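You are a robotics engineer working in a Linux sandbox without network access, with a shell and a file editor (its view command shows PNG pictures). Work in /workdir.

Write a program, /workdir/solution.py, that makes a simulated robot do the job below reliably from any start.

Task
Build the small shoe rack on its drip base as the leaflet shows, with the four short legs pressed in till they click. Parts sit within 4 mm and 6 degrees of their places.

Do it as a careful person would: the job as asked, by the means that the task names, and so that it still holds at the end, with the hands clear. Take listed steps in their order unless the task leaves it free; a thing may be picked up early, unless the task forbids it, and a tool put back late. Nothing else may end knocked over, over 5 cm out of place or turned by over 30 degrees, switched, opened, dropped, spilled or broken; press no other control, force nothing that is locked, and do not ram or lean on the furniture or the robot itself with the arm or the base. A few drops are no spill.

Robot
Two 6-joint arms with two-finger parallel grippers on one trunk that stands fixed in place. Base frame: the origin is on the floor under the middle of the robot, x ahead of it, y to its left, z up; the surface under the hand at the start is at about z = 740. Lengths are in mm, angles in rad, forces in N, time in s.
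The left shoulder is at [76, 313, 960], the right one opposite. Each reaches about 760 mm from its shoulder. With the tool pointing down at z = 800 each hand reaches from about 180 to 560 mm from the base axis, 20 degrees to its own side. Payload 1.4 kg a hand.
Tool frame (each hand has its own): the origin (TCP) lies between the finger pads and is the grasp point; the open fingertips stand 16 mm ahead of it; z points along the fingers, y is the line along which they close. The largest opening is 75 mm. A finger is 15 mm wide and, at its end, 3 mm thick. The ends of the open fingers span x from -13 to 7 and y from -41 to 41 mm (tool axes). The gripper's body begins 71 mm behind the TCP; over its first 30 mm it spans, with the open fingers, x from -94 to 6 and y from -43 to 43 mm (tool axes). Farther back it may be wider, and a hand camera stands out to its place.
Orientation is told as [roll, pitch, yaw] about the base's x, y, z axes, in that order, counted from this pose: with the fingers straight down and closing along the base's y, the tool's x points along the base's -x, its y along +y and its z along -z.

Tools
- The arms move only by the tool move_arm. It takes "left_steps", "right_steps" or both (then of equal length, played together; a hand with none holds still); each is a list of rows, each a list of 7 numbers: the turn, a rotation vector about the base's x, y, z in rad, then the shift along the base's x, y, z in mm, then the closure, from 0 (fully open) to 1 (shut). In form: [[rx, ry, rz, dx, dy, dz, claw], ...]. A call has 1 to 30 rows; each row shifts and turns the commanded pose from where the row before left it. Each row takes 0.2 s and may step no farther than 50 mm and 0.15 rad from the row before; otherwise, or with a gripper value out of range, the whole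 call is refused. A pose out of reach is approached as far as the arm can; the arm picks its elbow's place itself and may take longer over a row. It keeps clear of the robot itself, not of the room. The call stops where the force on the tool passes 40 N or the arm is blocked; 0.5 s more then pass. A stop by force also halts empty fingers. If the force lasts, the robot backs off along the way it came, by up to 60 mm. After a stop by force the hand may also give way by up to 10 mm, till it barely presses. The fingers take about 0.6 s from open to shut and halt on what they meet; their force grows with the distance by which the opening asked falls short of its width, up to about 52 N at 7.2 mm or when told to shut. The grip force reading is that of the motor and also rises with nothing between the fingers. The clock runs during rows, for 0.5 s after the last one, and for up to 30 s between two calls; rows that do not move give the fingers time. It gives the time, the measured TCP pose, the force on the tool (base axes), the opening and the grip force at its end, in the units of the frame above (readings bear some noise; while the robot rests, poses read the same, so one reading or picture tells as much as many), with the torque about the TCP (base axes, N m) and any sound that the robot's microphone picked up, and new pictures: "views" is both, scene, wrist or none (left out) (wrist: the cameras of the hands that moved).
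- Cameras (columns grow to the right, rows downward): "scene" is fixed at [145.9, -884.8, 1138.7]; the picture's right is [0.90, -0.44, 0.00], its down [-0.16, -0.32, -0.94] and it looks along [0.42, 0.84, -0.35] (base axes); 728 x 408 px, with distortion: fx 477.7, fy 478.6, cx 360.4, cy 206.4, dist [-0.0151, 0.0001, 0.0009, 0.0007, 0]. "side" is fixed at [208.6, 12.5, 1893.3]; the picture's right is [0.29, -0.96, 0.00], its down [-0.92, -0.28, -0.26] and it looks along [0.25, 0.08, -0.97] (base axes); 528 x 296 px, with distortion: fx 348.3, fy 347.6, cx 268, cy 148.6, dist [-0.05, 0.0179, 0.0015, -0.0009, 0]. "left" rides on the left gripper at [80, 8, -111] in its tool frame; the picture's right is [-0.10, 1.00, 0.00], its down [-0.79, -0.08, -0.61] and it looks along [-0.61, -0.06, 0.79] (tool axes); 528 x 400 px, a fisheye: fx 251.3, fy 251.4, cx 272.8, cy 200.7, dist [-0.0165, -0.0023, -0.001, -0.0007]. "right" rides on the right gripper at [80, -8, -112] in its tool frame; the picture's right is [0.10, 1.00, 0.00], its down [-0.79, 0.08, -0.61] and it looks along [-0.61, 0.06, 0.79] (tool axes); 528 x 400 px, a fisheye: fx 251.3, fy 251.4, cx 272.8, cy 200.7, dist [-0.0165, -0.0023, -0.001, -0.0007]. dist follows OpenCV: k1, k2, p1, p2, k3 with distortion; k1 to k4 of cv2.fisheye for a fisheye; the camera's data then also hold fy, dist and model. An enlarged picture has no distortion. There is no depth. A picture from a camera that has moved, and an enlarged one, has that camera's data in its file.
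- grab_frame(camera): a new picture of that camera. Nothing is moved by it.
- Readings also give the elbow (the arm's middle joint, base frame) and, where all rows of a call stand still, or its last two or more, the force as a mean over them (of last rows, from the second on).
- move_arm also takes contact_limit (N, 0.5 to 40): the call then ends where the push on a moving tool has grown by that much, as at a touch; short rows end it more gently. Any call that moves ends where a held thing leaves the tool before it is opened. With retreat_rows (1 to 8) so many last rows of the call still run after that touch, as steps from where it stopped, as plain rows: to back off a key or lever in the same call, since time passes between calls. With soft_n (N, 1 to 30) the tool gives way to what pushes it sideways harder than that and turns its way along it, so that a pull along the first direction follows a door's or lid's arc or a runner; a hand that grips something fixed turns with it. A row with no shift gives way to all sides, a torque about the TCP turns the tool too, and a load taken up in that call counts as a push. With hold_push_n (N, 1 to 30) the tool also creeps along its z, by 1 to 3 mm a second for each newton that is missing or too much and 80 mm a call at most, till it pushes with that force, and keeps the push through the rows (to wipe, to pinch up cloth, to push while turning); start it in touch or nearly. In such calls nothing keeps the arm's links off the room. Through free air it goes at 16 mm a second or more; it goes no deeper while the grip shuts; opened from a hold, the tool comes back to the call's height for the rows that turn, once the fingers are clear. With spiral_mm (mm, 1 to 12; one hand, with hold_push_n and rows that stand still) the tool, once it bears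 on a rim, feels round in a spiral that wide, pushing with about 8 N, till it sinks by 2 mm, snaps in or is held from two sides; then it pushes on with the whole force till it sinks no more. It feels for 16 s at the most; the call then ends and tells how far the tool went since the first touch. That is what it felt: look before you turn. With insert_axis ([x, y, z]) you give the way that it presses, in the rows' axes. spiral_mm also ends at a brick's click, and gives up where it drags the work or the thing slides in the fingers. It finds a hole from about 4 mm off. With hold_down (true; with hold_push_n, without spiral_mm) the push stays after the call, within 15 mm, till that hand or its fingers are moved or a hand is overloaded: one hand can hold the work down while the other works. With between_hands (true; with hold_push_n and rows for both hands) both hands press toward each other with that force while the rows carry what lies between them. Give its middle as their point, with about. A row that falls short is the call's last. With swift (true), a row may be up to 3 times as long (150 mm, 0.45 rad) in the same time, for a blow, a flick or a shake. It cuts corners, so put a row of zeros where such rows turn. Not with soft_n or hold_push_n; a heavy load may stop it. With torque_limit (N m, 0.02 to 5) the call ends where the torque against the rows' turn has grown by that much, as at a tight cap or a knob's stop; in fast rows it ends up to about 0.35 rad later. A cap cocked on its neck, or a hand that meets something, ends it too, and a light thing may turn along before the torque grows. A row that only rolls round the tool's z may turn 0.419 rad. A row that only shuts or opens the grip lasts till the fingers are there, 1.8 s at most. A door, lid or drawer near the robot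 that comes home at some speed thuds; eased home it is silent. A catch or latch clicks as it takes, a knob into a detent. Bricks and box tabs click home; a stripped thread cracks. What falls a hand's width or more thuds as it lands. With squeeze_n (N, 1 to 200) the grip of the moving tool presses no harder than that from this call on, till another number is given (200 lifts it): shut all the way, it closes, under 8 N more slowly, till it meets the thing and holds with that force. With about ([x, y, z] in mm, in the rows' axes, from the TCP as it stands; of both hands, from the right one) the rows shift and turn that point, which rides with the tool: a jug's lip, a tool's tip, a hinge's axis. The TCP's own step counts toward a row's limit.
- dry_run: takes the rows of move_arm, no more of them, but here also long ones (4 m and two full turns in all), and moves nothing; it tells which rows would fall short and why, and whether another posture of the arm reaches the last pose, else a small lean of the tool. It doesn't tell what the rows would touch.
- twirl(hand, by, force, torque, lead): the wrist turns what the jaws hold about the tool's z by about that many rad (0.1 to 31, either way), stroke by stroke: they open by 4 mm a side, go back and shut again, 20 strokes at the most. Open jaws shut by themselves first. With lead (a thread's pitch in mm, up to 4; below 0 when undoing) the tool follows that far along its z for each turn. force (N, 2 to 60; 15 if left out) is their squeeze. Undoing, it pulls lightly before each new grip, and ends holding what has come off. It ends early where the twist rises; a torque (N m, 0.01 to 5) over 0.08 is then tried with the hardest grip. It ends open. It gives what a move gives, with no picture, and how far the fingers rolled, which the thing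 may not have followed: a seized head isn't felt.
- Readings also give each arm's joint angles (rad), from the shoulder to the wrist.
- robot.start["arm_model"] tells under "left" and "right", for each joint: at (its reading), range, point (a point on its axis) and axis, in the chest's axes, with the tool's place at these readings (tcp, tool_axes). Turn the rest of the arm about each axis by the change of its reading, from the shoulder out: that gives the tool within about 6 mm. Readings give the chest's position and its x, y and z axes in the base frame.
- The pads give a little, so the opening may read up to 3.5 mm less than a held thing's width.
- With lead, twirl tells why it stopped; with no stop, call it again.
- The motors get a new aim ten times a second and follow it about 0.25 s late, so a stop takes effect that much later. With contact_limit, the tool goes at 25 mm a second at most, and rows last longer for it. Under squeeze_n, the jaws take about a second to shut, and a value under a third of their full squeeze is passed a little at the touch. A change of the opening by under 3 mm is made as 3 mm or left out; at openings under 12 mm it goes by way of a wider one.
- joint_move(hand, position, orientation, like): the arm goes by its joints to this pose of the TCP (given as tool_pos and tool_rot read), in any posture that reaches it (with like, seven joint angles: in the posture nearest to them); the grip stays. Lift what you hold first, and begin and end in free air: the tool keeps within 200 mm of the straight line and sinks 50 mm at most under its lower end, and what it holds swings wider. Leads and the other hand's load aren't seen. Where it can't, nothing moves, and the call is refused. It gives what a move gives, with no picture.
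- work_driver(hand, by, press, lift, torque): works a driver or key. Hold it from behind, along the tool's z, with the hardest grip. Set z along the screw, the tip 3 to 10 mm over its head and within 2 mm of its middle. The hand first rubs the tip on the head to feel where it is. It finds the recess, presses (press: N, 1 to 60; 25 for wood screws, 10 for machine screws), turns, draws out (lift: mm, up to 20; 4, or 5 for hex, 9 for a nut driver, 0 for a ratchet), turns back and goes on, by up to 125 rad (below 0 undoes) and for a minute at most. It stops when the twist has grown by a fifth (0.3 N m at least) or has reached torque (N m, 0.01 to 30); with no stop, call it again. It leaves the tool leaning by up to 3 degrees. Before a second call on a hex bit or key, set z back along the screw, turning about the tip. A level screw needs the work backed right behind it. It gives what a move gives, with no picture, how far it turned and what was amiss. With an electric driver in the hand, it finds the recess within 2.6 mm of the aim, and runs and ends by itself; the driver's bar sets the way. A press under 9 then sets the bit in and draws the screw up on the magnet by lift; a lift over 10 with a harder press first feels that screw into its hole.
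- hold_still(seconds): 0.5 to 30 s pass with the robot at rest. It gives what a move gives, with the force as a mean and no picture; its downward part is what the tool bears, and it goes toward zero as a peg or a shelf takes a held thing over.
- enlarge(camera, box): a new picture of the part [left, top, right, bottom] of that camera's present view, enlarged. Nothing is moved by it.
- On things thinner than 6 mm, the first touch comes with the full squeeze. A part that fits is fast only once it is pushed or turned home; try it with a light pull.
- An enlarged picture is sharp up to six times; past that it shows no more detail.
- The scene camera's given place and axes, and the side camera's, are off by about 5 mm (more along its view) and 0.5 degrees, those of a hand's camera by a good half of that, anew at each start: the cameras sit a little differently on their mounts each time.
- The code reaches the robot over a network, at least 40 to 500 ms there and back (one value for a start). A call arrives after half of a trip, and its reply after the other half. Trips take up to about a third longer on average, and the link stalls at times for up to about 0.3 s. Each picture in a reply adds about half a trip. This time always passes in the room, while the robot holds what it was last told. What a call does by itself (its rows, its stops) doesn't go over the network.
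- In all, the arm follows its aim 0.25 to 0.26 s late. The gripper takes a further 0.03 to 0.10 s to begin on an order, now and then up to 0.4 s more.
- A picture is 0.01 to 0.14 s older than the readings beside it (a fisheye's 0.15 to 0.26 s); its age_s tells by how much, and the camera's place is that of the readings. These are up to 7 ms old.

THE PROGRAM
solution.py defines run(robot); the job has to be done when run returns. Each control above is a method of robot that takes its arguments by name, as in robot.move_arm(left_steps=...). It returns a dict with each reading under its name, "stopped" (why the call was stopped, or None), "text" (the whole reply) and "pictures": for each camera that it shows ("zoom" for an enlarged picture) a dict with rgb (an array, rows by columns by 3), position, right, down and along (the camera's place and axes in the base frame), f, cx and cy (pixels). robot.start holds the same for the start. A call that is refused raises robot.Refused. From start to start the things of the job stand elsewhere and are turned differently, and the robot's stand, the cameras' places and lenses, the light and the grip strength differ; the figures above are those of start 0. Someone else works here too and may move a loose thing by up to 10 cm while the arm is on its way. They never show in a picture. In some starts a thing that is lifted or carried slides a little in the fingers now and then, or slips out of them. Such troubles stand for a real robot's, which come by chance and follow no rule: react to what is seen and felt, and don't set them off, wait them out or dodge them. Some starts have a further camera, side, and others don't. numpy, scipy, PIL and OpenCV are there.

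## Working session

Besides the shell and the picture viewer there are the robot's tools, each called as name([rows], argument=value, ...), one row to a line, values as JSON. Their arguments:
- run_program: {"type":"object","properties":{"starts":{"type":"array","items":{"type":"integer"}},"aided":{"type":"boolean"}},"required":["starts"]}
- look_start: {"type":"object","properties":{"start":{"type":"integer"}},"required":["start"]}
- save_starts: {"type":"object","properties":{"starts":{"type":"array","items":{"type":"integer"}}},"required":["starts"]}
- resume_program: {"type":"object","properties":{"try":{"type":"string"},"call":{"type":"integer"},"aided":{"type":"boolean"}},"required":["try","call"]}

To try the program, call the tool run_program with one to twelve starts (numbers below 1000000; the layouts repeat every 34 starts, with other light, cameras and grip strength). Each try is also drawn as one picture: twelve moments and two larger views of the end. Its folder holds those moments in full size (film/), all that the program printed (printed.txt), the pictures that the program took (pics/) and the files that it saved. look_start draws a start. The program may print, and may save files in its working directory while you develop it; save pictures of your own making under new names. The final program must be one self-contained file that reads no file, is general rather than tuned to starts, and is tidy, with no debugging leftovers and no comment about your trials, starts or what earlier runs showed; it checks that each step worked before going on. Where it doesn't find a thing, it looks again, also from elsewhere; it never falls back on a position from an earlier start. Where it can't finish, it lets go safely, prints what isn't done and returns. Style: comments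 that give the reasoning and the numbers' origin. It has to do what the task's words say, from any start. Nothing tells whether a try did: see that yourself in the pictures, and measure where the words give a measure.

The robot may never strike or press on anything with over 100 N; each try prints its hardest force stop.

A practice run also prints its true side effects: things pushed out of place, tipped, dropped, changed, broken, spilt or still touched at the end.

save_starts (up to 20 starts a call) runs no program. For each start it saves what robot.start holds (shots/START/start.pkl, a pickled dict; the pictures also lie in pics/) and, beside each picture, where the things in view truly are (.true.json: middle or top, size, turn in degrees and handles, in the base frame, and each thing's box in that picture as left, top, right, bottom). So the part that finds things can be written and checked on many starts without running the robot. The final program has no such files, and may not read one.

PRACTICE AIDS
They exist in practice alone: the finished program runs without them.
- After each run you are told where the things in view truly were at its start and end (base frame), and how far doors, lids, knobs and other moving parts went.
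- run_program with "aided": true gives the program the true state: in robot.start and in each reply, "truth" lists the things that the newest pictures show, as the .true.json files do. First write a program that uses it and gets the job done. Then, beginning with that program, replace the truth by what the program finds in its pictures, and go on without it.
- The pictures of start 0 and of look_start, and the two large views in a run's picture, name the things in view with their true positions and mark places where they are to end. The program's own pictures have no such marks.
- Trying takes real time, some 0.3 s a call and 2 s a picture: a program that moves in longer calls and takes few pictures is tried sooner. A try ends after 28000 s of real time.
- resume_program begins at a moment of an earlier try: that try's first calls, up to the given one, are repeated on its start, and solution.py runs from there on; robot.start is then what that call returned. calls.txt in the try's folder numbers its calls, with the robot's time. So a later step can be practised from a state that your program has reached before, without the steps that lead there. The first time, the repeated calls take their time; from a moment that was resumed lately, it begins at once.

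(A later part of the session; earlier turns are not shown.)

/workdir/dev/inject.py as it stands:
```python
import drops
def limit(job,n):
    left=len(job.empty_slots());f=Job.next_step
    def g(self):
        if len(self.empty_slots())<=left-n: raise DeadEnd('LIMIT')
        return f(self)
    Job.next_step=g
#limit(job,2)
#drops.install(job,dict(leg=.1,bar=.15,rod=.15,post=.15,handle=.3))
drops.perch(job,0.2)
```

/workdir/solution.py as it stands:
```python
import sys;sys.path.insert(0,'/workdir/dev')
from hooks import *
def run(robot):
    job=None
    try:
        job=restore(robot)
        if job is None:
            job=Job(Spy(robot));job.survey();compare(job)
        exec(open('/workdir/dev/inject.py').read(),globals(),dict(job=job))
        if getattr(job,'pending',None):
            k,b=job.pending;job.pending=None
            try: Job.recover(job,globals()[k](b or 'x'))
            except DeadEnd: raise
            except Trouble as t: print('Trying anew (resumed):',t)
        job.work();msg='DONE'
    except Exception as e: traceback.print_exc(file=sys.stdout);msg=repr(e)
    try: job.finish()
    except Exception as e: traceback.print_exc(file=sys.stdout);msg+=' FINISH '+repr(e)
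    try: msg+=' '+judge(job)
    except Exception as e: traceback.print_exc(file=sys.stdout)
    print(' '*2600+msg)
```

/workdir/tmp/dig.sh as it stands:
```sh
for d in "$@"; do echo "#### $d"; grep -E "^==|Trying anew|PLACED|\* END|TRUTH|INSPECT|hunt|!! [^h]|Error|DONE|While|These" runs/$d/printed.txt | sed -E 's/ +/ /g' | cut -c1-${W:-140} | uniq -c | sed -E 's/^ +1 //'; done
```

```bash
cd /workdir; W=170 bash tmp/dig.sh 053_start74 | head -75 | tail -45; ls runs/053_start74 runs/053_start74/hunt runs/053_start74/ck | head -120 | tr '\n' ' '
```

```text
 hunt rod at [603.1 -76.9 825.4] z[-1.0 -0.1 -0.0] y[-0.1 1.0 -0.0] hit 135/313 agreed 0 lead 42 cpu 192
 hunt rod at [600.7 -73.6 822.5] z[0.0 -0.0 1.0] y[-0.1 1.0 0.0] hit 142/350 agreed 0 lead 38 cpu 201
 hunt rod at [598.8 -54.3 822.7] z[0.0 -0.0 1.0] y[-0.1 1.0 0.0] hit 158/334 agreed 0 lead 43 cpu 210
 hunt rod at [598.3 -80.2 826.6] z[-1.0 -0.0 0.0] y[-0.0 1.0 -0.1] hit 170/394 agreed 0 lead 68 cpu 218
 hunt rod at [598.9 -92.9 827.4] z[-1.0 -0.1 0.0] y[-0.1 1.0 -0.1] hit 160/392 agreed 0 lead 48 cpu 228
 hunt rod at [598.9 -79.1 832.1] z[-1.0 -0.0 0.0] y[-0.0 1.0 -0.1] hit 166/359 agreed 1 lead 19 cpu 236
 hunt rod at [597.5 -91.3 835.2] z[-1.0 -0.0 0.0] y[-0.0 1.0 -0.1] hit 139/356 agreed 1 lead 1 cpu 244
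 hunt rod at [599.5 -80.9 826.2] z[-1.0 -0.0 0.1] y[-0.0 1.0 -0.1] hit 130/250 agreed 0 lead 37 cpu 248
 hunt rod at [602.7 -80.7 820.4] z[-1.0 -0.0 -0.0] y[-0.0 1.0 -0.2] hit 156/325 agreed 1 lead 61 cpu 257
 hunt rod at [600.7 -80.6 823.5] z[-1.0 -0.0 -0.0] y[-0.0 1.0 -0.1] hit 144/360 agreed 1 lead 16 cpu 264
 hunt rod at [600.5 -79.6 824.0] z[-1.0 -0.0 -0.0] y[-0.0 1.0 -0.2] hit 146/363 agreed 1 lead 27 cpu 269
 hunt rod at [601.5 -72.8 826.2] z[-1.0 0.1 -0.0] y[0.1 1.0 -0.2] hit 103/316 agreed 1 lead -11 cpu 275
 hunt rod at [601.2 -73.3 827.2] z[-1.0 0.1 -0.0] y[0.1 1.0 -0.2] hit 81/210 agreed 0 lead 1 cpu 278
 hunt rod at [590.2 -89.9 809.1] z[-1.0 -0.2 -0.0] y[-0.2 1.0 -0.2] hit 107/226 agreed 0 lead 37 cpu 282
 hunt rod at [591.3 -84.3 810.0] z[-1.0 -0.1 -0.0] y[-0.1 1.0 -0.2] hit 143/273 agreed 0 lead 45 cpu 288
 hunt rod at [592.2 -85.2 807.5] z[-1.0 -0.1 -0.0] y[-0.1 1.0 -0.3] hit 151/317 agreed 1 lead 48 cpu 295
 hunt rod at [595.3 -84.6 806.8] z[-1.0 -0.1 -0.0] y[-0.1 0.9 -0.3] hit 188/407 agreed 1 lead 47 cpu 301
 hunt rod at [596.2 -84.2 805.9] z[-1.0 -0.1 -0.0] y[-0.1 0.9 -0.3] hit 178/370 agreed 2 lead 36 cpu 307
== rod cost 11.4 right [ -0. -48. 2.] z[ 0. 0.87 -0.5 ] 
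Trying anew: the fingers missed the rod.
== rod cost 14.1 right [ -0. -46. 3.] z[ 0. 0.5 -0.87] 
Trying anew: the fingers missed the rod.
 hunt rod at [609.8 -3.3 752.0] z[-1.0 -0.2 -0.0] y[-0.2 1.0 0.0] hit 26/29 agreed 0 lead 16 cpu 320
 hunt rod at [603.7 -4.8 750.4] z[-1.0 -0.2 -0.0] y[-0.2 1.0 -0.0] hit 71/87 agreed 1 lead 38 cpu 325
 hunt rod at [603.2 -6.1 751.0] z[-1.0 -0.2 -0.0] y[-0.2 1.0 -0.0] hit 117/164 agreed 2 lead 60 cpu 330
== restage rod cost 11.5 right [ 0. -45. 15.] z[ 0. 0. -1.] -> [ 567. -281.] -89
== restage rod cost 7.6 right [-0. -2. 2.] z[ 0. 0.64 -0.77] -> [ 568. -319.] -89
Trying anew: the rod isn't where it was.
== restage rod cost 11.1 right [-0. -1. 3.] z[ 0. 0.34 -0.94] -> [ 568. -319.] -89
Trying anew: the rod isn't where it was.
== restage rod cost 13.7 right [ -0. -47. 2.] z[ 0. 0.77 -0.64] -> [ 568. -319.] -89
== poke cost inf left [ 13. -167. -3.] z[-0.94 -0.33 0.07] -> [ 632. -131.] 180
== rod cost inf left [ 0. -44. 3.] z[-0. -0.34 -0.94] 
Trying anew: no hand can bring a rod to its place.
== poke cost inf left [ 13. -167. -3.] z[-0.94 -0.33 0.07] -> [ 632. -131.] 180
== rod cost inf left [ 0. -44. 3.] z[-0. -0.34 -0.94] 
Trying anew: no hand can bring a rod to its place.
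== poke cost inf left [ 13. -167. -3.] z[-0.94 -0.33 0.07] -> [ 632. -131.] 180
== rod cost inf left [ 0. -44. 3.] z[-0. -0.34 -0.94] 
Trying anew: no hand can bring a rod to its place.
== poke cost inf left [ 13. -167. -3.] z[-0.94 -0.33 0.07] -> [ 632. -131.] 180
== rod cost inf left [ 0. -44. 3.] z[-0. -0.34 -0.94] 
Trying anew: no hand can bring a rod to its place.
== poke cost inf left [ 13. -167. -3.] z[-0.94 -0.33 0.07] -> [ 632. -131.] 180
== rod cost inf left [ 0. -44. 3.] z[-0. -0.34 -0.94] 
runs/053_start74: calls.txt ck film film.png hunt ov pics printed.txt solution.py  runs/053_start74/ck: 0027_82.2.pkl 0066_181.8.pkl 0097_260.0.pkl 0134_350.3.pkl 0160_411.2.pkl 0188_473.4.pkl 0218_551.4.pkl 0250_623.0.pkl 0280_697.1.pkl 0321_784.3.pkl 0323_788.3.pkl 0327_801.3.pkl 0356_885.9.pkl 0367_922.5.pkl 0428_1143.2.pkl 0439_1184.8.pkl 0442_1189.2.pkl 0449_1209.7.pkl 0461_1235.8.pkl 0482_1285.9.pkl 0485_1295.0.pkl 0490_1304.1.pkl 0493_1310.9.pkl 0497_1317.4.pkl 0515_1357.8.pkl 0517_1365.0.pkl 0519_1371.0.pkl 0521_1377.3.pkl 0523_1383.2.pkl 0525_1389.3.pkl 0527_1395.7.pkl 0529_1401.9.pkl 0531_1408.3.pkl 0533_1414.5.pkl 0535_1420.8.pkl  runs/053_start74/hunt: 00.jpg 01.jpg 02.jpg 03.jpg 04.jpg 05.jpg 06.jpg 07.jpg 08.jpg 09.jpg 10.jpg 11.jpg 12.jpg 13.jpg 14.jpg 15.jpg 16.jpg 17.jpg 18.jpg 19.jpg 20.jpg 21.jpg 22.jpg 23.jpg 24.jpg 25.jpg 26.jpg 27.jpg 28.jpg 29.jpg 30.jpg 
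```

View /workdir/runs/053_start74/film.png

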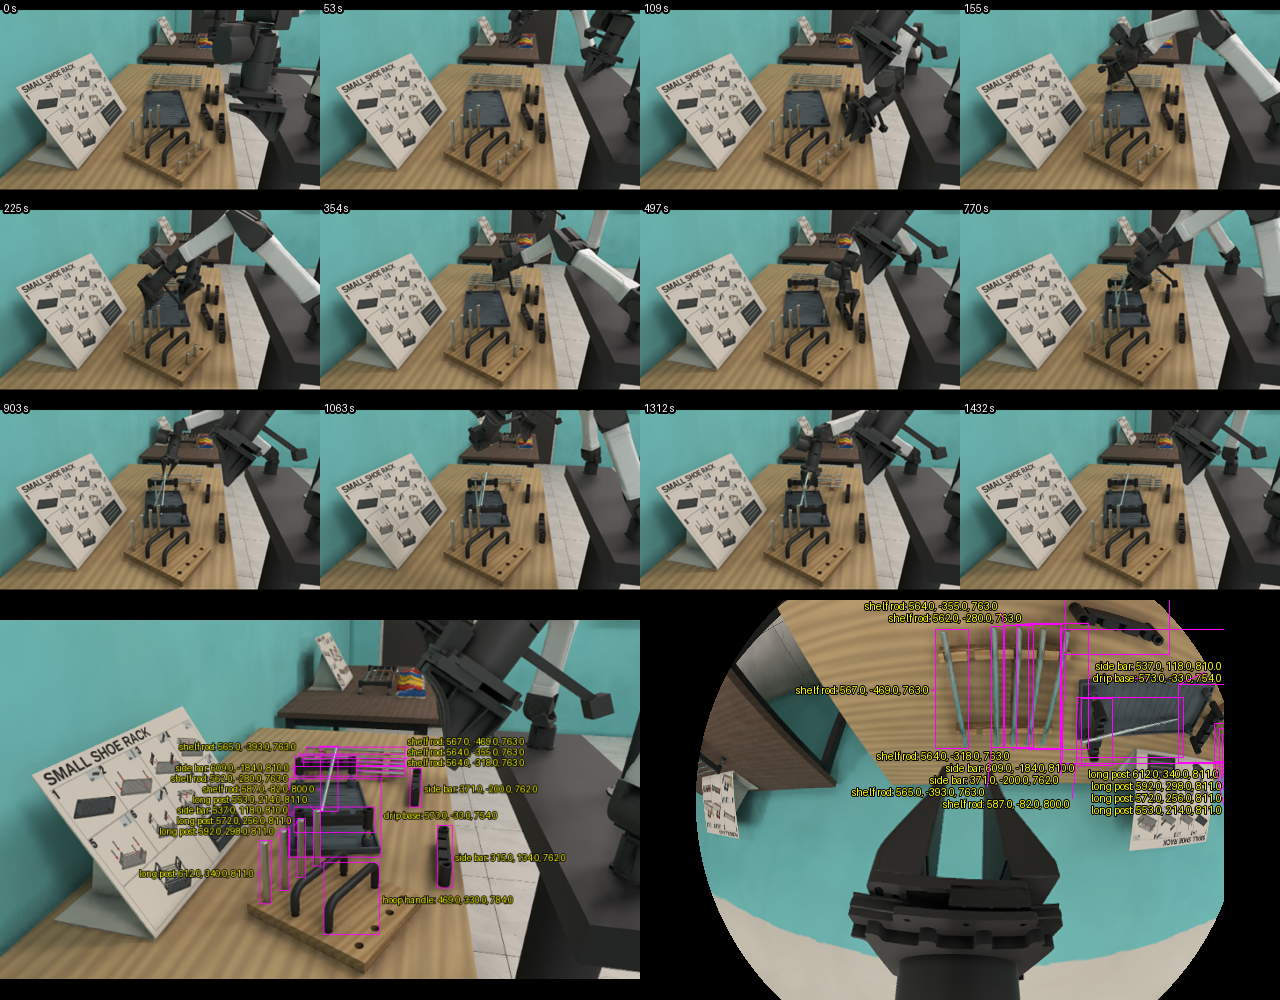

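```bash
cd /workdir; W=170 bash tmp/dig.sh 053_start74 | head -32; grep -v "^ *find" runs/053_start74/printed.txt | grep -n -i "perch\|PLACED rod\|Trying" | head -20 | cut -c1-200
```

```text
#### 053_start74
== leg cost 1.5 right [ 0. 0. 44.] z[ 0.87 0. -0.5 ] 
== leg cost 0.7 left [ 0. 0. 44.] z[ 0.64 0. -0.77] 
== leg cost 1.5 left [ 0. 0. 44.] z[ 0.87 0. -0.5 ] 
== leg cost 0.8 left [ 0. 0. 44.] z[ 0.5 0. -0.87] 
== bar cost 3.5 right [ 0. 0. 27.] z[ 0. -0.5 -0.87] 
 * PLACED bar 0.66 [ 0.3 -0.5 0.8] [-0.3 -0.5 0.6]
== bar cost 3.6 right [ 0. 0. 27.] z[ 0. 0.77 -0.64] 
 * PLACED bar 0.54 [-0.1 0.6 0.5] [-0.6 0.6 0.4]
== rod cost 0.8 right [-0. -1. 3.] z[ 0. 0.34 -0.94] 
 * PLACED rod 0.56 [0.2 1.2 1. ] [0.4 1.2 0.2]
== rod cost 0.8 right [-0. -1. 3.] z[ 0. 0.34 -0.94] 
 [272] !! INJECTED PERCH end 1 x 0 y 7
== rod cost 0.9 right [-0. -1. 3.] z[ 0. 0.5 -0.87] 
 * PLACED rod 0.41 [ 0.3 -1.3 0.2] [ 0.3 -1.3 3.9]
Trying anew: the rod doesn't sit in its place.
== rod cost 1.4 left [ -0. -22. 2.] z[ 0. 0.64 -0.77] 
Trying anew: the rod isn't where it was.
 hunt rod at [626.2 -84.7 757.5] z[-1.0 -0.3 -0.0] y[-0.3 1.0 -0.0] hit 22/31 agreed 0 lead 12 cpu 128
 hunt rod at [585.1 -85.1 809.9] z[1.0 0.1 -0.0] y[-0.1 0.9 -0.3] hit 104/220 agreed 0 lead 43 cpu 132
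 hunt rod at [593.3 -85.4 802.7] z[-1.0 -0.1 -0.0] y[-0.1 0.9 -0.3] hit 168/360 agreed 0 lead 69 cpu 140
 hunt rod at [593.9 -85.0 801.9] z[-1.0 -0.1 -0.0] y[-0.1 0.9 -0.3] hit 231/467 agreed 1 lead 96 cpu 148
 hunt rod at [594.1 -84.8 801.5] z[-1.0 -0.1 -0.0] y[-0.1 0.9 -0.3] hit 227/483 agreed 1 lead 93 cpu 155
 hunt rod at [594.3 -84.7 801.2] z[-1.0 -0.1 -0.0] y[-0.1 0.9 -0.3] hit 203/415 agreed 1 lead 74 cpu 162
 hunt rod at [593.7 -85.7 799.9] z[-1.0 -0.1 -0.0] y[-0.1 0.9 -0.3] hit 210/413 agreed 1 lead 59 cpu 168
 hunt rod at [602.3 -101.3 801.3] z[-1.0 -0.1 -0.0] y[-0.1 0.9 -0.3] hit 151/322 agreed 2 lead 49 cpu 174
== rod cost 5.7 right [ -0. -47. 2.] z[ 0. 0.77 -0.64] 
Trying anew: the fingers missed the rod.
 hunt rod at [645.3 -141.0 757.2] z[1.0 0.1 -0.0] y[-0.1 1.0 -0.0] hit 21/34 agreed 0 lead 12 cpu 180
 hunt rod at [602.4 -85.8 821.8] z[-1.0 -0.0 -0.0] y[-0.0 1.0 -0.1] hit 63/184 agreed 0 lead 15 cpu 185
 hunt rod at [603.1 -76.9 825.4] z[-1.0 -0.1 -0.0] y[-0.1 1.0 -0.0] hit 135/313 agreed 0 lead 42 cpu 192
 hunt rod at [600.7 -73.6 822.5] z[0.0 -0.0 1.0] y[-0.1 1.0 0.0] hit 142/350 agreed 0 lead 38 cpu 201
311:    * PLACED rod 0.56 [0.2 1.2 1. ] [0.4 1.2 0.2]
339:   [272] !! INJECTED PERCH end 1 x 0 y 7
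389:    * PLACED rod 0.41 [ 0.3 -1.3  0.2] [ 0.3 -1.3  3.9]
390:Trying anew: the rod doesn't sit in its place.
400:Trying anew: the rod isn't where it was.
461:Trying anew: the fingers missed the rod.
578:Trying anew: the fingers missed the rod.
594:Trying anew: the fingers missed the rod.
641:Trying anew: the rod isn't where it was.
655:Trying anew: the rod isn't where it was.
686:Trying anew: no hand can bring a rod to its place.
693:Trying anew: no hand can bring a rod to its place.
700:Trying anew: no hand can bring a rod to its place.
707:Trying anew: no hand can bring a rod to its place.
714:Trying anew: no hand can bring a rod to its place.
721:Trying anew: no hand can bring a rod to its place.
728:Trying anew: no hand can bring a rod to its place.
735:Trying anew: no hand can bring a rod to its place.
742:Trying anew: no hand can bring a rod to its place.
749:Trying anew: no hand can bring a rod to its place.
```

```bash
cd /workdir; grep -v "^ *find" runs/053_start78/printed.txt | grep -n -B22 -A10 "blocked" | cut -c1-220 | head -80; sed -n 485,493p runs/053_start78/calls.txt | cut -c1-300
```

```text
577-== post cost 2.2 left [  0.   0. 110.] z[ 0.98  0.   -0.17] 
578-    [471] open l 26 -> 25.6 [0.0 0.0 0.0 0.0 0.0 0.0]
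579-    [472] open l 26 -> 25.6 [0.0 0.0 0.0 0.0 0.0 0.0]
580-    [472] go l [543.8 376.2 864.0] err [0.3 -0.5 6.4 -0.1 -0.4 0.3] q [ 0.43  0.64  2.13 -0.81 -1.   -0.35] t 1106.3
581-  [473] look61 x1 l[0.4 -1.7 4.3 0.2 0.1 0.2] holder:0.52[0.3 0.2 0.0 0.0 0.0 0.1] post:0.86[0.3 0.3 0.0 -0.2 -0.2 0.1] base:0.71[0.1 -0.2 0.0 0.0 0.0 0.0] 0.9s
582-    [474] line l [574.9 353.3 896.0] err [0.9 -0.4 2.8 -0.1 -0.4 0.5] F [-0.  0. -2.] 
583-    [475] line l [575.4 353.1 877.4] err [0.1 -0.7 1.1 -0.1 -0.1 -0.3] F [ 0. -0.  1.] 
584-    [476] line l [574.9 353.3 856.0] err [-0.4 -1.2 0.1 -0.3 0.0 -0.4] F [-0. -1.  1.] 
585-    [477] shake l [574.9 353.3 856.0] err [-0.1 0.4 0.5 0.2 0.1 0.1] F [-0.  0.  0.] ()
586-    [478] open l 0 -> 10.8 [-0.0 0.0 0.1 0.0 0.0 -0.1]
587-    [479] line l [574.8 353.6 890.6] err [-0.9 -0.7 -2.5 -0.2 0.4 0.1] F [-0. -0. -2.] 
588-    [480] go l [588.4 -196.0 956.6] err [1.3 2.5 -0.0 0.3 -0.1 0.4] q [-0.7   1.09  0.88 -0.17 -0.16 -0.08] t 1127.0
589-    [481] shake l [588.4 -196.0 956.6] err [0.7 -0.1 -2.0 0.1 -0.1 -0.2] F [ 3. -1. -0.] ()
590-    [481] open r 0 -> 0.0 [0.0 0.0 0.0 0.0 0.0 0.0]
591-    [482] open r 0 -> 0.0 [0.0 0.0 0.0 0.0 0.0 0.0]
592-    [482] go r [606.0 -263.9 824.1] err [0.5 -0.7 1.7 -0.1 -0.1 -0.3] q [-0.12  0.8   1.57  0.06  0.47 -0.83] t 1134.2
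593-  [485] look62 x3 l[1.7 1.1 -1.7 0.2 0.1 0.1] r[-1.7 -1.3 0.6 0.3 0.2 -0.1] bar:0.40[1.6 -0.3 0.1 0.4 -0.8 -0.1] base:0.78[-0.3 -0.0 0.0 0.0 0.0 0.0] held 0.81[0.8 0.0 0.4 -0.0 0.5 0.2] 1.8s
594-    * post [ 0.2 -0.8 32. ] -> [ 2.1 -0.9 30.1]
595-    [486] line l [589.1 -195.1 950.8] err [-0.2 0.2 -1.1 0.0 0.2 -0.0] F [ 1. -2. -0.] 
596-    [487] line l [589.1 -195.1 933.8] err [-0.2 -0.8 8.2 -0.5 -0.4 -0.0] F [0. 0. 1.] 
597-    [488] shake l [589.1 -195.1 939.0] err [0.2 -1.3 2.4 -0.8 -0.7 -0.3] F [-0.  0.  3.] ((0, 0, -3),)
598-    [489] shake l [589.1 -195.1 938.4] err [-0.4 -2.6 2.2 -1.4 -1.0 -0.3] F [-0.  1.  3.] ((0, 0, -5),)
599:   [490] !! stopped in row 13 (left hand): the arm was blocked; the commanded pose is now the measured one
600:Trying anew: the left arm was stopped: stopped in row 13 (left hand): the arm was blocked; the commanded pose is now the measured one.
601-CHECKPOINT call 490 t 1149.9 pics 126 cpu 172
602-    [491] relax l [0.2 0.2 -0.7 0.1 0.1 0.2] bias [0.0 0.0 0.0 0.0 0.0 0.0] F [-0.  0. -1.]
603-    [492] relax r [1.1 -0.9 -0.4 -0.1 -0.2 -0.1] bias [-0.1 0.7 -0.9 -0.2 0.1 -0.0] F [-1.  0.  0.]
604-CHECKPOINT call 492 t 1151.6 pics 126 cpu 172
605-== post cost 3.3 left [  0.   0. 110.] z[ 0.98  0.   -0.17] 
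606-    [493] go l [589.0 -195.2 956.8] err [-0.4 1.2 -8.9 0.7 0.7 -0.0] q [-0.77  1.09  0.91 -0.19  0.15 -0.02] t 1154.2
607-    [494] shake l [589.0 -195.2 956.8] err [-0.8 -0.2 -6.1 0.6 0.5 -0.1] F [-2.  2. -0.] ()
608-    [494] open r 0 -> 0.0 [0.0 0.0 0.0 0.0 0.0 0.0]
609-    [495] open r 0 -> 0.0 [0.0 0.0 0.0 0.0 0.0 0.0]
610-    [495] go r [604.7 -264.9 824.6] err [0.1 1.1 0.8 0.2 -0.1 0.2] q [-0.12  0.81  1.57  0.06  0.48 -0.83] t 1158.8
485 1134.9 s enlarge
486 1137.4 s move_arm
487 1139.8 s move_arm
488 1143.0 s move_arm
489 1146.2 s move_arm
490 1149.9 s move_arm
491 1150.8 s joint_move
492 1151.6 s joint_move
493 1154.2 s move_arm
```

```bash
cd /workdir; grep -v "^ *find" runs/053_start73/printed.txt | grep -n -B12 -A14 "isn't where" | cut -c1-220 | head -60
```

```text
229-    [179] shake r [367.3 -205.8 807.0] err [0.3 1.1 0.9 0.1 -0.1 0.0] F [-1. -1.  0.] ()
230-    [180] line r [367.5 -205.2 787.5] err [0.1 -0.0 0.4 -0.0 -0.0 0.1] F [ 0. -0.  0.] 
231-    [181] line r [367.3 -205.8 767.0] err [-1.1 -0.0 -0.3 0.2 -0.0 0.3] F [-0.  1. -0.] 
232-    [182] open r 0 -> 21.2 [0.7 0.2 -0.2 -0.0 -0.3 -0.0]
233-    [183] line r [366.8 -205.6 802.6] err [2.4 -1.0 -0.3 -0.2 -0.5 0.0] F [ 0. -0. -1.] 
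234-    [185] go r [484.2 84.8 848.6] err [-1.3 -0.1 -0.1 -0.4 0.4 -0.1] q [ 0.81  1.05  0.85  0.76 -0.5  -0.57] t 470.2
235-    [186] shake r [484.2 84.8 848.6] err [-0.3 0.4 -3.4 -0.1 0.1 0.1] F [ 0.  0. -0.] ()
236-    [186] open l 0 -> 0.0 [0.0 0.0 0.0 0.0 0.0 0.0]
237-    [187] open l 0 -> 0.0 [0.0 0.0 0.0 0.0 0.0 0.0]
238-    [187] go l [401.5 245.5 925.6] err [-0.4 1.3 -0.1 0.1 0.0 0.4] q [-0.02 -0.25  2.49  0.09 -0.56 -1.36] t 477.9
239-      FACE grip [137.  94.]
240-  [190] look23 x3 r[-0.2 -1.3 -2.0 0.2 0.2 -0.1] l[0.5 -1.4 0.1 0.1 -0.0 0.1] leg:-0.51[0.1 -0.3 0.0 0.0 -0.0 -0.1] leg:0.85[0.3 -0.3 0.1 0.1 -0.2 -0.1] base:0.74[0.2 0.0 0.0 0.0 0.0 -0.1] held 0.66[-1.0 -0.0 -0.1 0.
241:Trying anew: the leg isn't where it was.
242-CHECKPOINT call 190 t 477.9 pics 43 cpu 79
243-    [191] relax l [-0.3 0.2 -0.5 0.0 0.1 0.0] bias [0.2 -0.5 -0.5 0.2 -0.1 -0.1] F [ 2.  1. -0.]
244-    [192] relax r [-0.4 -0.1 -0.1 -0.0 -0.0 0.0] bias [1.1 0.2 4.0 -0.1 -0.4 0.3] F [2. 3. 0.]
245-    [192] open l 0 -> 0.0 [0.0 0.0 0.0 0.0 0.0 0.0]
246-    [193] open l 0 -> 0.0 [0.0 0.0 0.0 0.0 0.0 0.0]
247-    [193] go l [457.4 223.3 1055.2] err [0.6 -0.9 -4.0 0.1 0.6 -0.0] q [-0.12 -0.01  1.69  0.74 -0.42 -1.12] t 487.0
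248-  [194] scout24 l [-2.8 1.1 2.7 0.1 -0.3 0.1] known ['base', 'leaflet', 'rest', 'holder', 'bar', 'bar'] cpu 80
249-CHECKPOINT call 194 t 487.0 pics 44 cpu 80
250-== bar cost 4.9 right [  0. -20.  27.] z[ 0.    0.64 -0.77] 
251-    [195] go r [483.8 84.8 848.3] err [-0.5 -2.5 -3.3 -0.4 0.4 -0.2] q [ 0.81  1.04  0.87  0.74 -0.5  -0.56] t 489.2
252-    [196] shake r [483.8 84.8 848.3] err [-1.5 -0.4 -0.6 -0.1 0.0 -0.1] F [0. 1. 0.] ()
253-    [196] open l 0 -> 0.0 [0.0 0.0 0.0 0.0 0.0 0.0]
254-    [197] open l 0 -> 0.0 [0.0 0.0 0.0 0.0 0.0 0.0]
255-    [197] go l [482.0 226.9 941.2] err [-0.6 0.7 1.3 0.3 -0.2 0.4] q [-0.01  0.37  1.59  0.7  -0.55 -0.41] t 496.2
```

```bash
cd /workdir; cat src/d_arm.py
```

```text
# ------------------------------------------------------------------------------------------------
# Moving: the readings are off by some mm and degrees, and the joints are soft and have friction.
# ------------------------------------------------------------------------------------------------
class Trouble(Exception):
    """A step didn't go as it was meant to."""


class Missing(Trouble):
    """A thing doesn't show where it should."""

    def __init__(self, body, what="isn't where it was"):
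        super().__init__(f"the {body.kind} {what}")
        self.body = body


class Dropped(Missing):
    """A part has slipped out of the fingers."""


class Reversed(Trouble):
    """A bar shows to be another way round than it seemed."""


class Stopped(Trouble):
    """The robot has ended a move by itself."""


class DeadEnd(Trouble):
    """Trying again won't help."""


class Calibration:
    """Learns from each look where the tool truly is for given joint readings (a Gaussian process).

    The error is the sum of offsets in the joints, in the room's axes and in the tool's axes, of a
    part that changes smoothly with the posture, and of a small one that holds only near here and now.
    """
    JOINTS = np.array([0.7, 0.7, 0.7, 2, 2, 2]) * DEG
    ROOM, TOOL = spread(4, 4, 4, 2, 2, 2), spread(2, 2, 2, 1, 1, 1)
    SMOOTH, LOCAL = spread(1.5, 1.5, 1.5, 0.4, 0.4, 0.4), spread(0.8, 0.8, 0.8, 0.2, 0.2, 0.2)
    KEEP = 60  # looks

    def __init__(self, side):
        self.side, self.looks = side, []
        self.solve()

    def features(self, frames):
        R = frames[-1][..., :3, :3]
        tool = np.block([[R, 0 * R], [0 * R, R]])
        room = np.broadcast_to(np.diag(self.ROOM), tool.shape)
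        return np.concatenate([jacobian(frames) * self.JOINTS, room, tool * self.TOOL], -1)

    def likeness(self, q, age):
        """Covariance of the smooth and the local part between these postures and the looks'."""
        apart, ages = cdist(q, self.q, "sqeuclidean"), np.arange(len(self.q))[::-1]
        return (np.exp(-apart / 1.0)[..., None] * self.SMOOTH**2
                + np.exp(-apart / 0.1 - abs(np.reshape(age, (-1, 1)) - ages) / 4)[..., None] * self.LOCAL**2)

    def covariance(self, q, age):
        blocks = np.einsum("abi,ij->aibj", self.likeness(q, age), np.eye(6)).reshape(6 * len(q), 6 * len(self.q))
        return blocks + self.features(arm_frames(q, self.side)).reshape(-1, 18) @ self.F.T

    def solve(self):
        n = len(self.looks)
        self.q = np.array([look[0] for look in self.looks]).reshape(n, 6)
        self.F = self.features(arm_frames(self.q, self.side)).reshape(-1, 18)
        K = self.covariance(self.q, np.arange(n)[::-1])
        for k, look in enumerate(self.looks):
            K[6 * k:6 * k + 6, 6 * k:6 * k + 6] += look[2]
        self.inverse = np.linalg.inv(K)
        self.weights = self.inverse @ np.ravel([look[1] for look in self.looks])

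    def add(self, q, true, covariance):
        """A look: the tool's true pose, and its covariance as a twist in the tool's axes. The first looks
        start from far off and have few things to go by, so they count for less."""
        axes, more = np.kron(np.eye(2), true[:3, :3]), 1 + 15 / (1 + len(self.looks)) ** 2
        noise = axes @ covariance @ axes.T + np.diag((more * spread(0.2, 0.2, 0.2, 0.06, 0.06, 0.06)) ** 2)
        self.looks = self.looks[1 - self.KEEP:] + [(q, way(forward(q, self.side), true), noise)]
        self.solve()

    def sway(self):
        """How the looks' errors would change if all things were shifted (x, y) or turned over the table."""
        A = np.zeros((len(self.q), 6, 3))
        A[:, 0, 0] = A[:, 1, 1] = A[:, 5, 2] = 1
        A[:, :3, 2] = np.cross(EZ, forward(self.q, self.side)[:, :3, 3])
        return A.reshape(-1, 3)

    def follow_room(self, change):
        errors = (self.sway() @ change).reshape(-1, 6)
        self.looks = [(q, error + more, noise) for (q, error, noise), more in zip(self.looks, errors)]
        self.solve()

    def error(self, q, frames):
        near = (self.likeness(q.reshape(-1, 6), 0) * self.weights.reshape(-1, 6)).sum(1)
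        return self.features(frames) @ (self.F.T @ self.weights) + near.reshape(q.shape)

    def true(self, q):
        frames = arm_frames(q, self.side)
        return moved(frames[-1], self.error(q, frames))

    def joints(self, T, rounds=4):
        """The readings at which the tool truly has these poses."""
        q = inverse(T, self.side)
        for _ in range(rounds):
            q = inverse(moved(T, -self.error(q, arm_frames(q, self.side))), self.side)
        return q

    def doubt(self, q):
        """Standard deviations of the tool's true pose, as a twist in its own axes."""
        frames = arm_frames(q, self.side)
        F, k = self.features(frames), self.covariance(q[None], 0)
        C = F @ F.T + np.diag(self.SMOOTH**2 + self.LOCAL**2) - k @ self.inverse @ k.T
        axes = np.kron(np.eye(2), frames[-1][:3, :3])
        return np.sqrt(np.diag(axes.T @ C @ axes))


class Arm:
    """One arm with its hand and camera. Poses given to it and taken from it are true ones."""
    # From hysteresis loops and from presses on the table: the part of a command that friction swallows,
    # the gears' slack that the readings don't show (both rad), and the joints' stiffness (N mm per rad).
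    FRICTION = np.array([4, 13, 8.5, 7, 7.5, 7]) / 1000
    SLACK = np.array([2.8, 0, 0, 0, 1.8, 1]) / 1000
    STIFFNESS = np.array([80, 80, 80, 40, 10, 10]) * 1000.0
    SAG = spread(4, 4, 10, 0.6, 0.6, 0.6)  # how far the tool may rest off its command in free air
    # Swings of the command, in units of FRICTION, that die away and leave each joint amid its play.
    SHAKE = np.outer([1.7, 1.7, -1.45, -1.45, 1.2, 1.2, -1, -1, 0.8, 0.8, -0.6, -0.6, 0], [1, 1, -1, 1, 1, 1])

    def __init__(self, robot, side):
        self.robot, self.side, self.calibration = robot, side, Calibration(side)
        self.hand = Body("hand")
        self.eye = Body("eye", None, self.hand, MOUNT[side], spread(1.6, 1.6, 3.5, 0.3, 0.3, 0.3))
        self.eye.wood = wood_tones(robot.start["pictures"][side])
        self.grip = Body("grip", None, self.hand)  # how the held part has shifted between the pads
        self.held, self.opening, self.clicked, self.lag = None, 75.0, False, np.zeros(6)
        self.goal, self.shunned = None, []  # joint angles: where it was last sent, and where things went wrong
        self.view = View(robot.start["pictures"][side], self.eye)
        self.take_in(robot.start)
        locate([self.view], [self.hand], [self.eye])  # the fingers in the picture tell how the camera sits
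        self.eye.put(self.hand, self.eye.rel, np.zeros(6))
        self.command, self.bias, self.play = forward(self.q, side), np.zeros(6), np.zeros(6)

    def take_in(self, reply):
        self.reply, self.q = reply, inverse(read_pose(reply, self.side), self.side) - self.lag
        self.width, self.has_looked = reply[self.side + "_grip_width"], False
        self.hand.shape = HandShape(self.width)
        self.reckon()

    def reckon(self):
        self.hand.put(None, self.calibration.true(self.q), 1.5 * self.calibration.doubt(self.q))

    @property
    def pose(self):
        return self.hand.rel

    def balls(self, q, opening=None, loaded=True):
        """The hand, what it holds and the arm's links as balls, for a stack of joint angles."""
        tool = hand_balls(self.width if opening is None else opening)
        if loaded and self.held:
            part = self.held.shape.balls
            tool = np.r_[tool, np.c_[apply(self.grip.rel @ self.held.rel, part[:, :3]), part[:, 3]]]
        frames, true = arm_frames(q, self.side), self.calibration.true(q)
        return np.concatenate([placed(true, tool), placed(true @ np.linalg.solve(frames[-1], frames[3]), WRIST_BALLS),
                               placed(frames[2], FOREARM_BALLS), placed(frames[1], UPPER_ARM_BALLS)], 1)

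    def grips(self, kind):
        """The grips on a part of this kind; for the held part, as it has shifted between the pads."""
        return GRIPS[kind][0] @ inv(self.grip.rel) if self.held else GRIPS[kind][0]

    def name_grip(self):
        """Takes the held part to be in the nearest of the listed grips, and shifted from there. Returns its number."""
        T, grips = self.grip.rel @ self.held.rel, GRIPS[self.held.kind][0]
        k = np.argmin([norm(untwist(T @ grip) / spread(1, 1, 1, 1, 0.5, 1)) for grip in grips])
        self.held.put(self.grip, inv(grips[k]), np.zeros(6))
        self.grip.put(self.hand, T @ grips[k], self.grip.sigma)
        return k

    def dislike(self, q):
        """A cost for postures within about half a rad of those that went wrong, so that a new try differs."""
        return sum(3 * np.exp(-norm(q - bad) ** 2 / 0.3) for bad in self.shunned)

    def aims(self, angles):
        """The commands for these joint angles. The bias is a shift in the room's axes and a turn in the tool's."""
        return shift(*self.bias[:3]) @ forward(np.array(angles), self.side) @ pose(turn(self.bias[3:]))

    def learn(self, missing):
        """Adds to the bias what the joints are missing, but no more than 12 mm or 2 degrees at a time."""
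        now, wanted = forward(np.array([self.q, self.q + missing]), self.side)
        more = np.r_[way(now, wanted)[:3], untwist(inv(now) @ wanted)[3:]]
        self.bias = self.bias + more / max(1, norm(more[:3]) / 12, norm(more[3:]) / (2 * DEG))

    def send(self, commands):
        """Plays these commanded poses, one a row; rows that would be too long are split."""
        rows = []
        for T in commands:
            step = way(self.command, T)
            n = int(max(norm(step[:3]) / 49, norm(step[3:]) / 0.145)) + 1
            rows += [[*(step[3:] / n).tolist(), *(step[:3] / n).tolist(), 1 - self.opening / 75.5]] * n
            self.command = T
        for k in range(0, len(rows), 30):
            self.heed(self.robot.move_arm(**{self.side + "_steps": rows[k:k + 30]}))

    def heed(self, reply):
        """Takes in the reply to a move, and raises what went wrong in it."""
        self.take_in(reply)
        self.clicked |= "snap" in reply["text"]
        if reply["stopped"]:  # the robot goes on from where it has stopped
            self.command, self.bias, self.play = read_pose(reply, self.side), np.zeros(6), np.zeros(6)
        if self.held and self.width < WIDTH[self.held.kind] - 5:  # the pads give by 3.5 mm at the most
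            part, self.held = self.held, None
            part.put(None, part.pose, np.zeros(6))
            raise Dropped(part, "slipped out of the fingers")
        if reply["stopped"]:
            raise Stopped(f"the {self.side} arm was stopped: {reply['stopped']}")

    def lead(self, q, force):
        """The command's lead over q that makes the tool push with this force."""
        return jacobian(arm_frames(q, self.side))[:3].T @ np.array(force, float) / self.STIFFNESS

    def follow(self, path, force=(0, 0, 0), learn=0.6, rest=1):
        """Goes through these joint angles. Each joint's command leads by its friction, in the way that
        it moves; what is still missing at the end goes into the bias, by the share `learn`."""
        angles, before = [], self.q
        for q in path:
            self.play = np.clip(self.play + (q - before) / 0.0015, -1, 1)
            angles.append(q + self.play * (self.FRICTION + self.SLACK) + self.lead(q, force))
            before = q
        self.lag = self.play * self.SLACK
        self.send(self.aims(angles + angles[-1:] * rest))
        if learn and norm(way(forward(path[-1], self.side), forward(self.q, self.side))[:3]) > 25:
            self.relax()
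            raise Trouble(f"the {self.side} arm fell short")
        self.learn(learn * abs(self.play) * (path[-1] - self.q))

    def line(self, T, step=8.0, **how):
        """Moves the tool straight to T, by `step` mm a row."""
        v = way(self.pose, T)
        n = int(max(norm(v[:3]), 200 * norm(v[3:])) / step) + 1
        self.follow(self.calibration.joints(stations(self.pose, T, n)), **how)

    def enter(self, T):
        """Moves straight to T between things, in two halves. Held back by one, it leaves the way it came.
        Friction alone may leave it 10 mm off, but not at a second go."""
        start = self.pose
        for goal in stations(start, T, 2):
            for limit in (8, 10):
                self.line(goal, step=5)
                if norm(way(self.pose, goal)[:3]) < limit:
                    break
            else:
                self.relax()
                self.line(start, learn=0)
                raise Trouble(f"something is in the {self.side} hand's way")

    def shake(self, T, force=(0, 0, 0), learn=0.75, size=1.0):
        q = self.calibration.joints(T)
        self.play, self.lag = np.zeros(6), np.zeros(6)
        self.send(self.aims(q + self.lead(q, force) + size * self.SHAKE * (self.FRICTION + self.SLACK)))
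        self.learn(learn * (q - self.q))

    def miss(self, T, points):
        """How far (level, upright) these points of the tool's axes are from where T would have them."""
        off = apply(T, points) - apply(self.pose, points)
        return norm(off[:, :2]).max(), abs(off[:, 2]).max()

    def settle(self, T, points=((0, 0, 0),), within=0.8, tries=3):
        """Comes to rest at T in free air."""
        for _ in range(tries):
            level, upright = self.miss(T, points)
            if level < within and upright < 3 * within:
                break
            self.shake(T)

    def set_opening(self, opening):
        if opening != self.opening:
            self.opening = opening
            self.send([self.command] * 4)

    def set_empty_fingers(self, opening):
        before = self.opening
        self.set_opening(opening)
        if self.width > opening + 5:
            self.set_opening(max(before, self.width + 10))
            raise Trouble(f"something is between the {self.side} hand's fingers")

    def relax(self):
        """Takes away any push by commanding the place where the arm is, and forgets what a contact has added
        to the bias. Rows only add to the robot's command; joint_move sets it, whatever it has become."""
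        self.bias, self.play = np.clip(self.bias, -self.SAG, self.SAG), np.zeros(6)
        T = self.aims(self.q)
        try:
            reply = self.robot.joint_move(hand=self.side, position=T[:3, 3].tolist(),
                                          orientation=Rotation.from_matrix(T[:3, :3] @ DOWN).as_euler("xyz").tolist(),
                                          like=list(self.reply[self.side + "_joint angles"]))
        except self.robot.Refused:
            self.send(stations(self.command, T, 3))
        else:
            self.command = T
            self.heed(reply)
```

```bash
cd /workdir; cp -r src tmp/src_v15; cat dev/build.py; python3 dev/build.py; wc solution.py; grep -n "note" solution.py; awk 'length>125' solution.py | wc -l; python3 -m pyflakes solution.py 2>&1 | head; python3 -c "import ast;ast.parse(open('solution.py').read())"
```

```text
"""Concatenates src/ into one file, without the development notes."""
import glob,re,sys,ast
s=''.join(open(f).read() for f in sorted(glob.glob('/workdir/src/[a-z]_*.py')))
s=re.sub(r'\n    def note\w*\(self, \*a\):\n        pass\n','',s)
s=re.sub(r'(?m)^ *self\.note\w*\(.*\)\n','',s)
s=re.sub(r'\n+(# -{20,}\n# )',r'\n\n\n\1',s)
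assert 'note' not in re.sub(r'#.*','',s),[l for l in s.split('\n') if 'note' in l]
ast.parse(s);open(sys.argv[1] if len(sys.argv)>1 else '/workdir/solution.py','w').write(s);print(len(s.split('\n')),'lines')
2942 lines
  2941  20657 158153 solution.py
12
python3.13: No module named pyflakes
```

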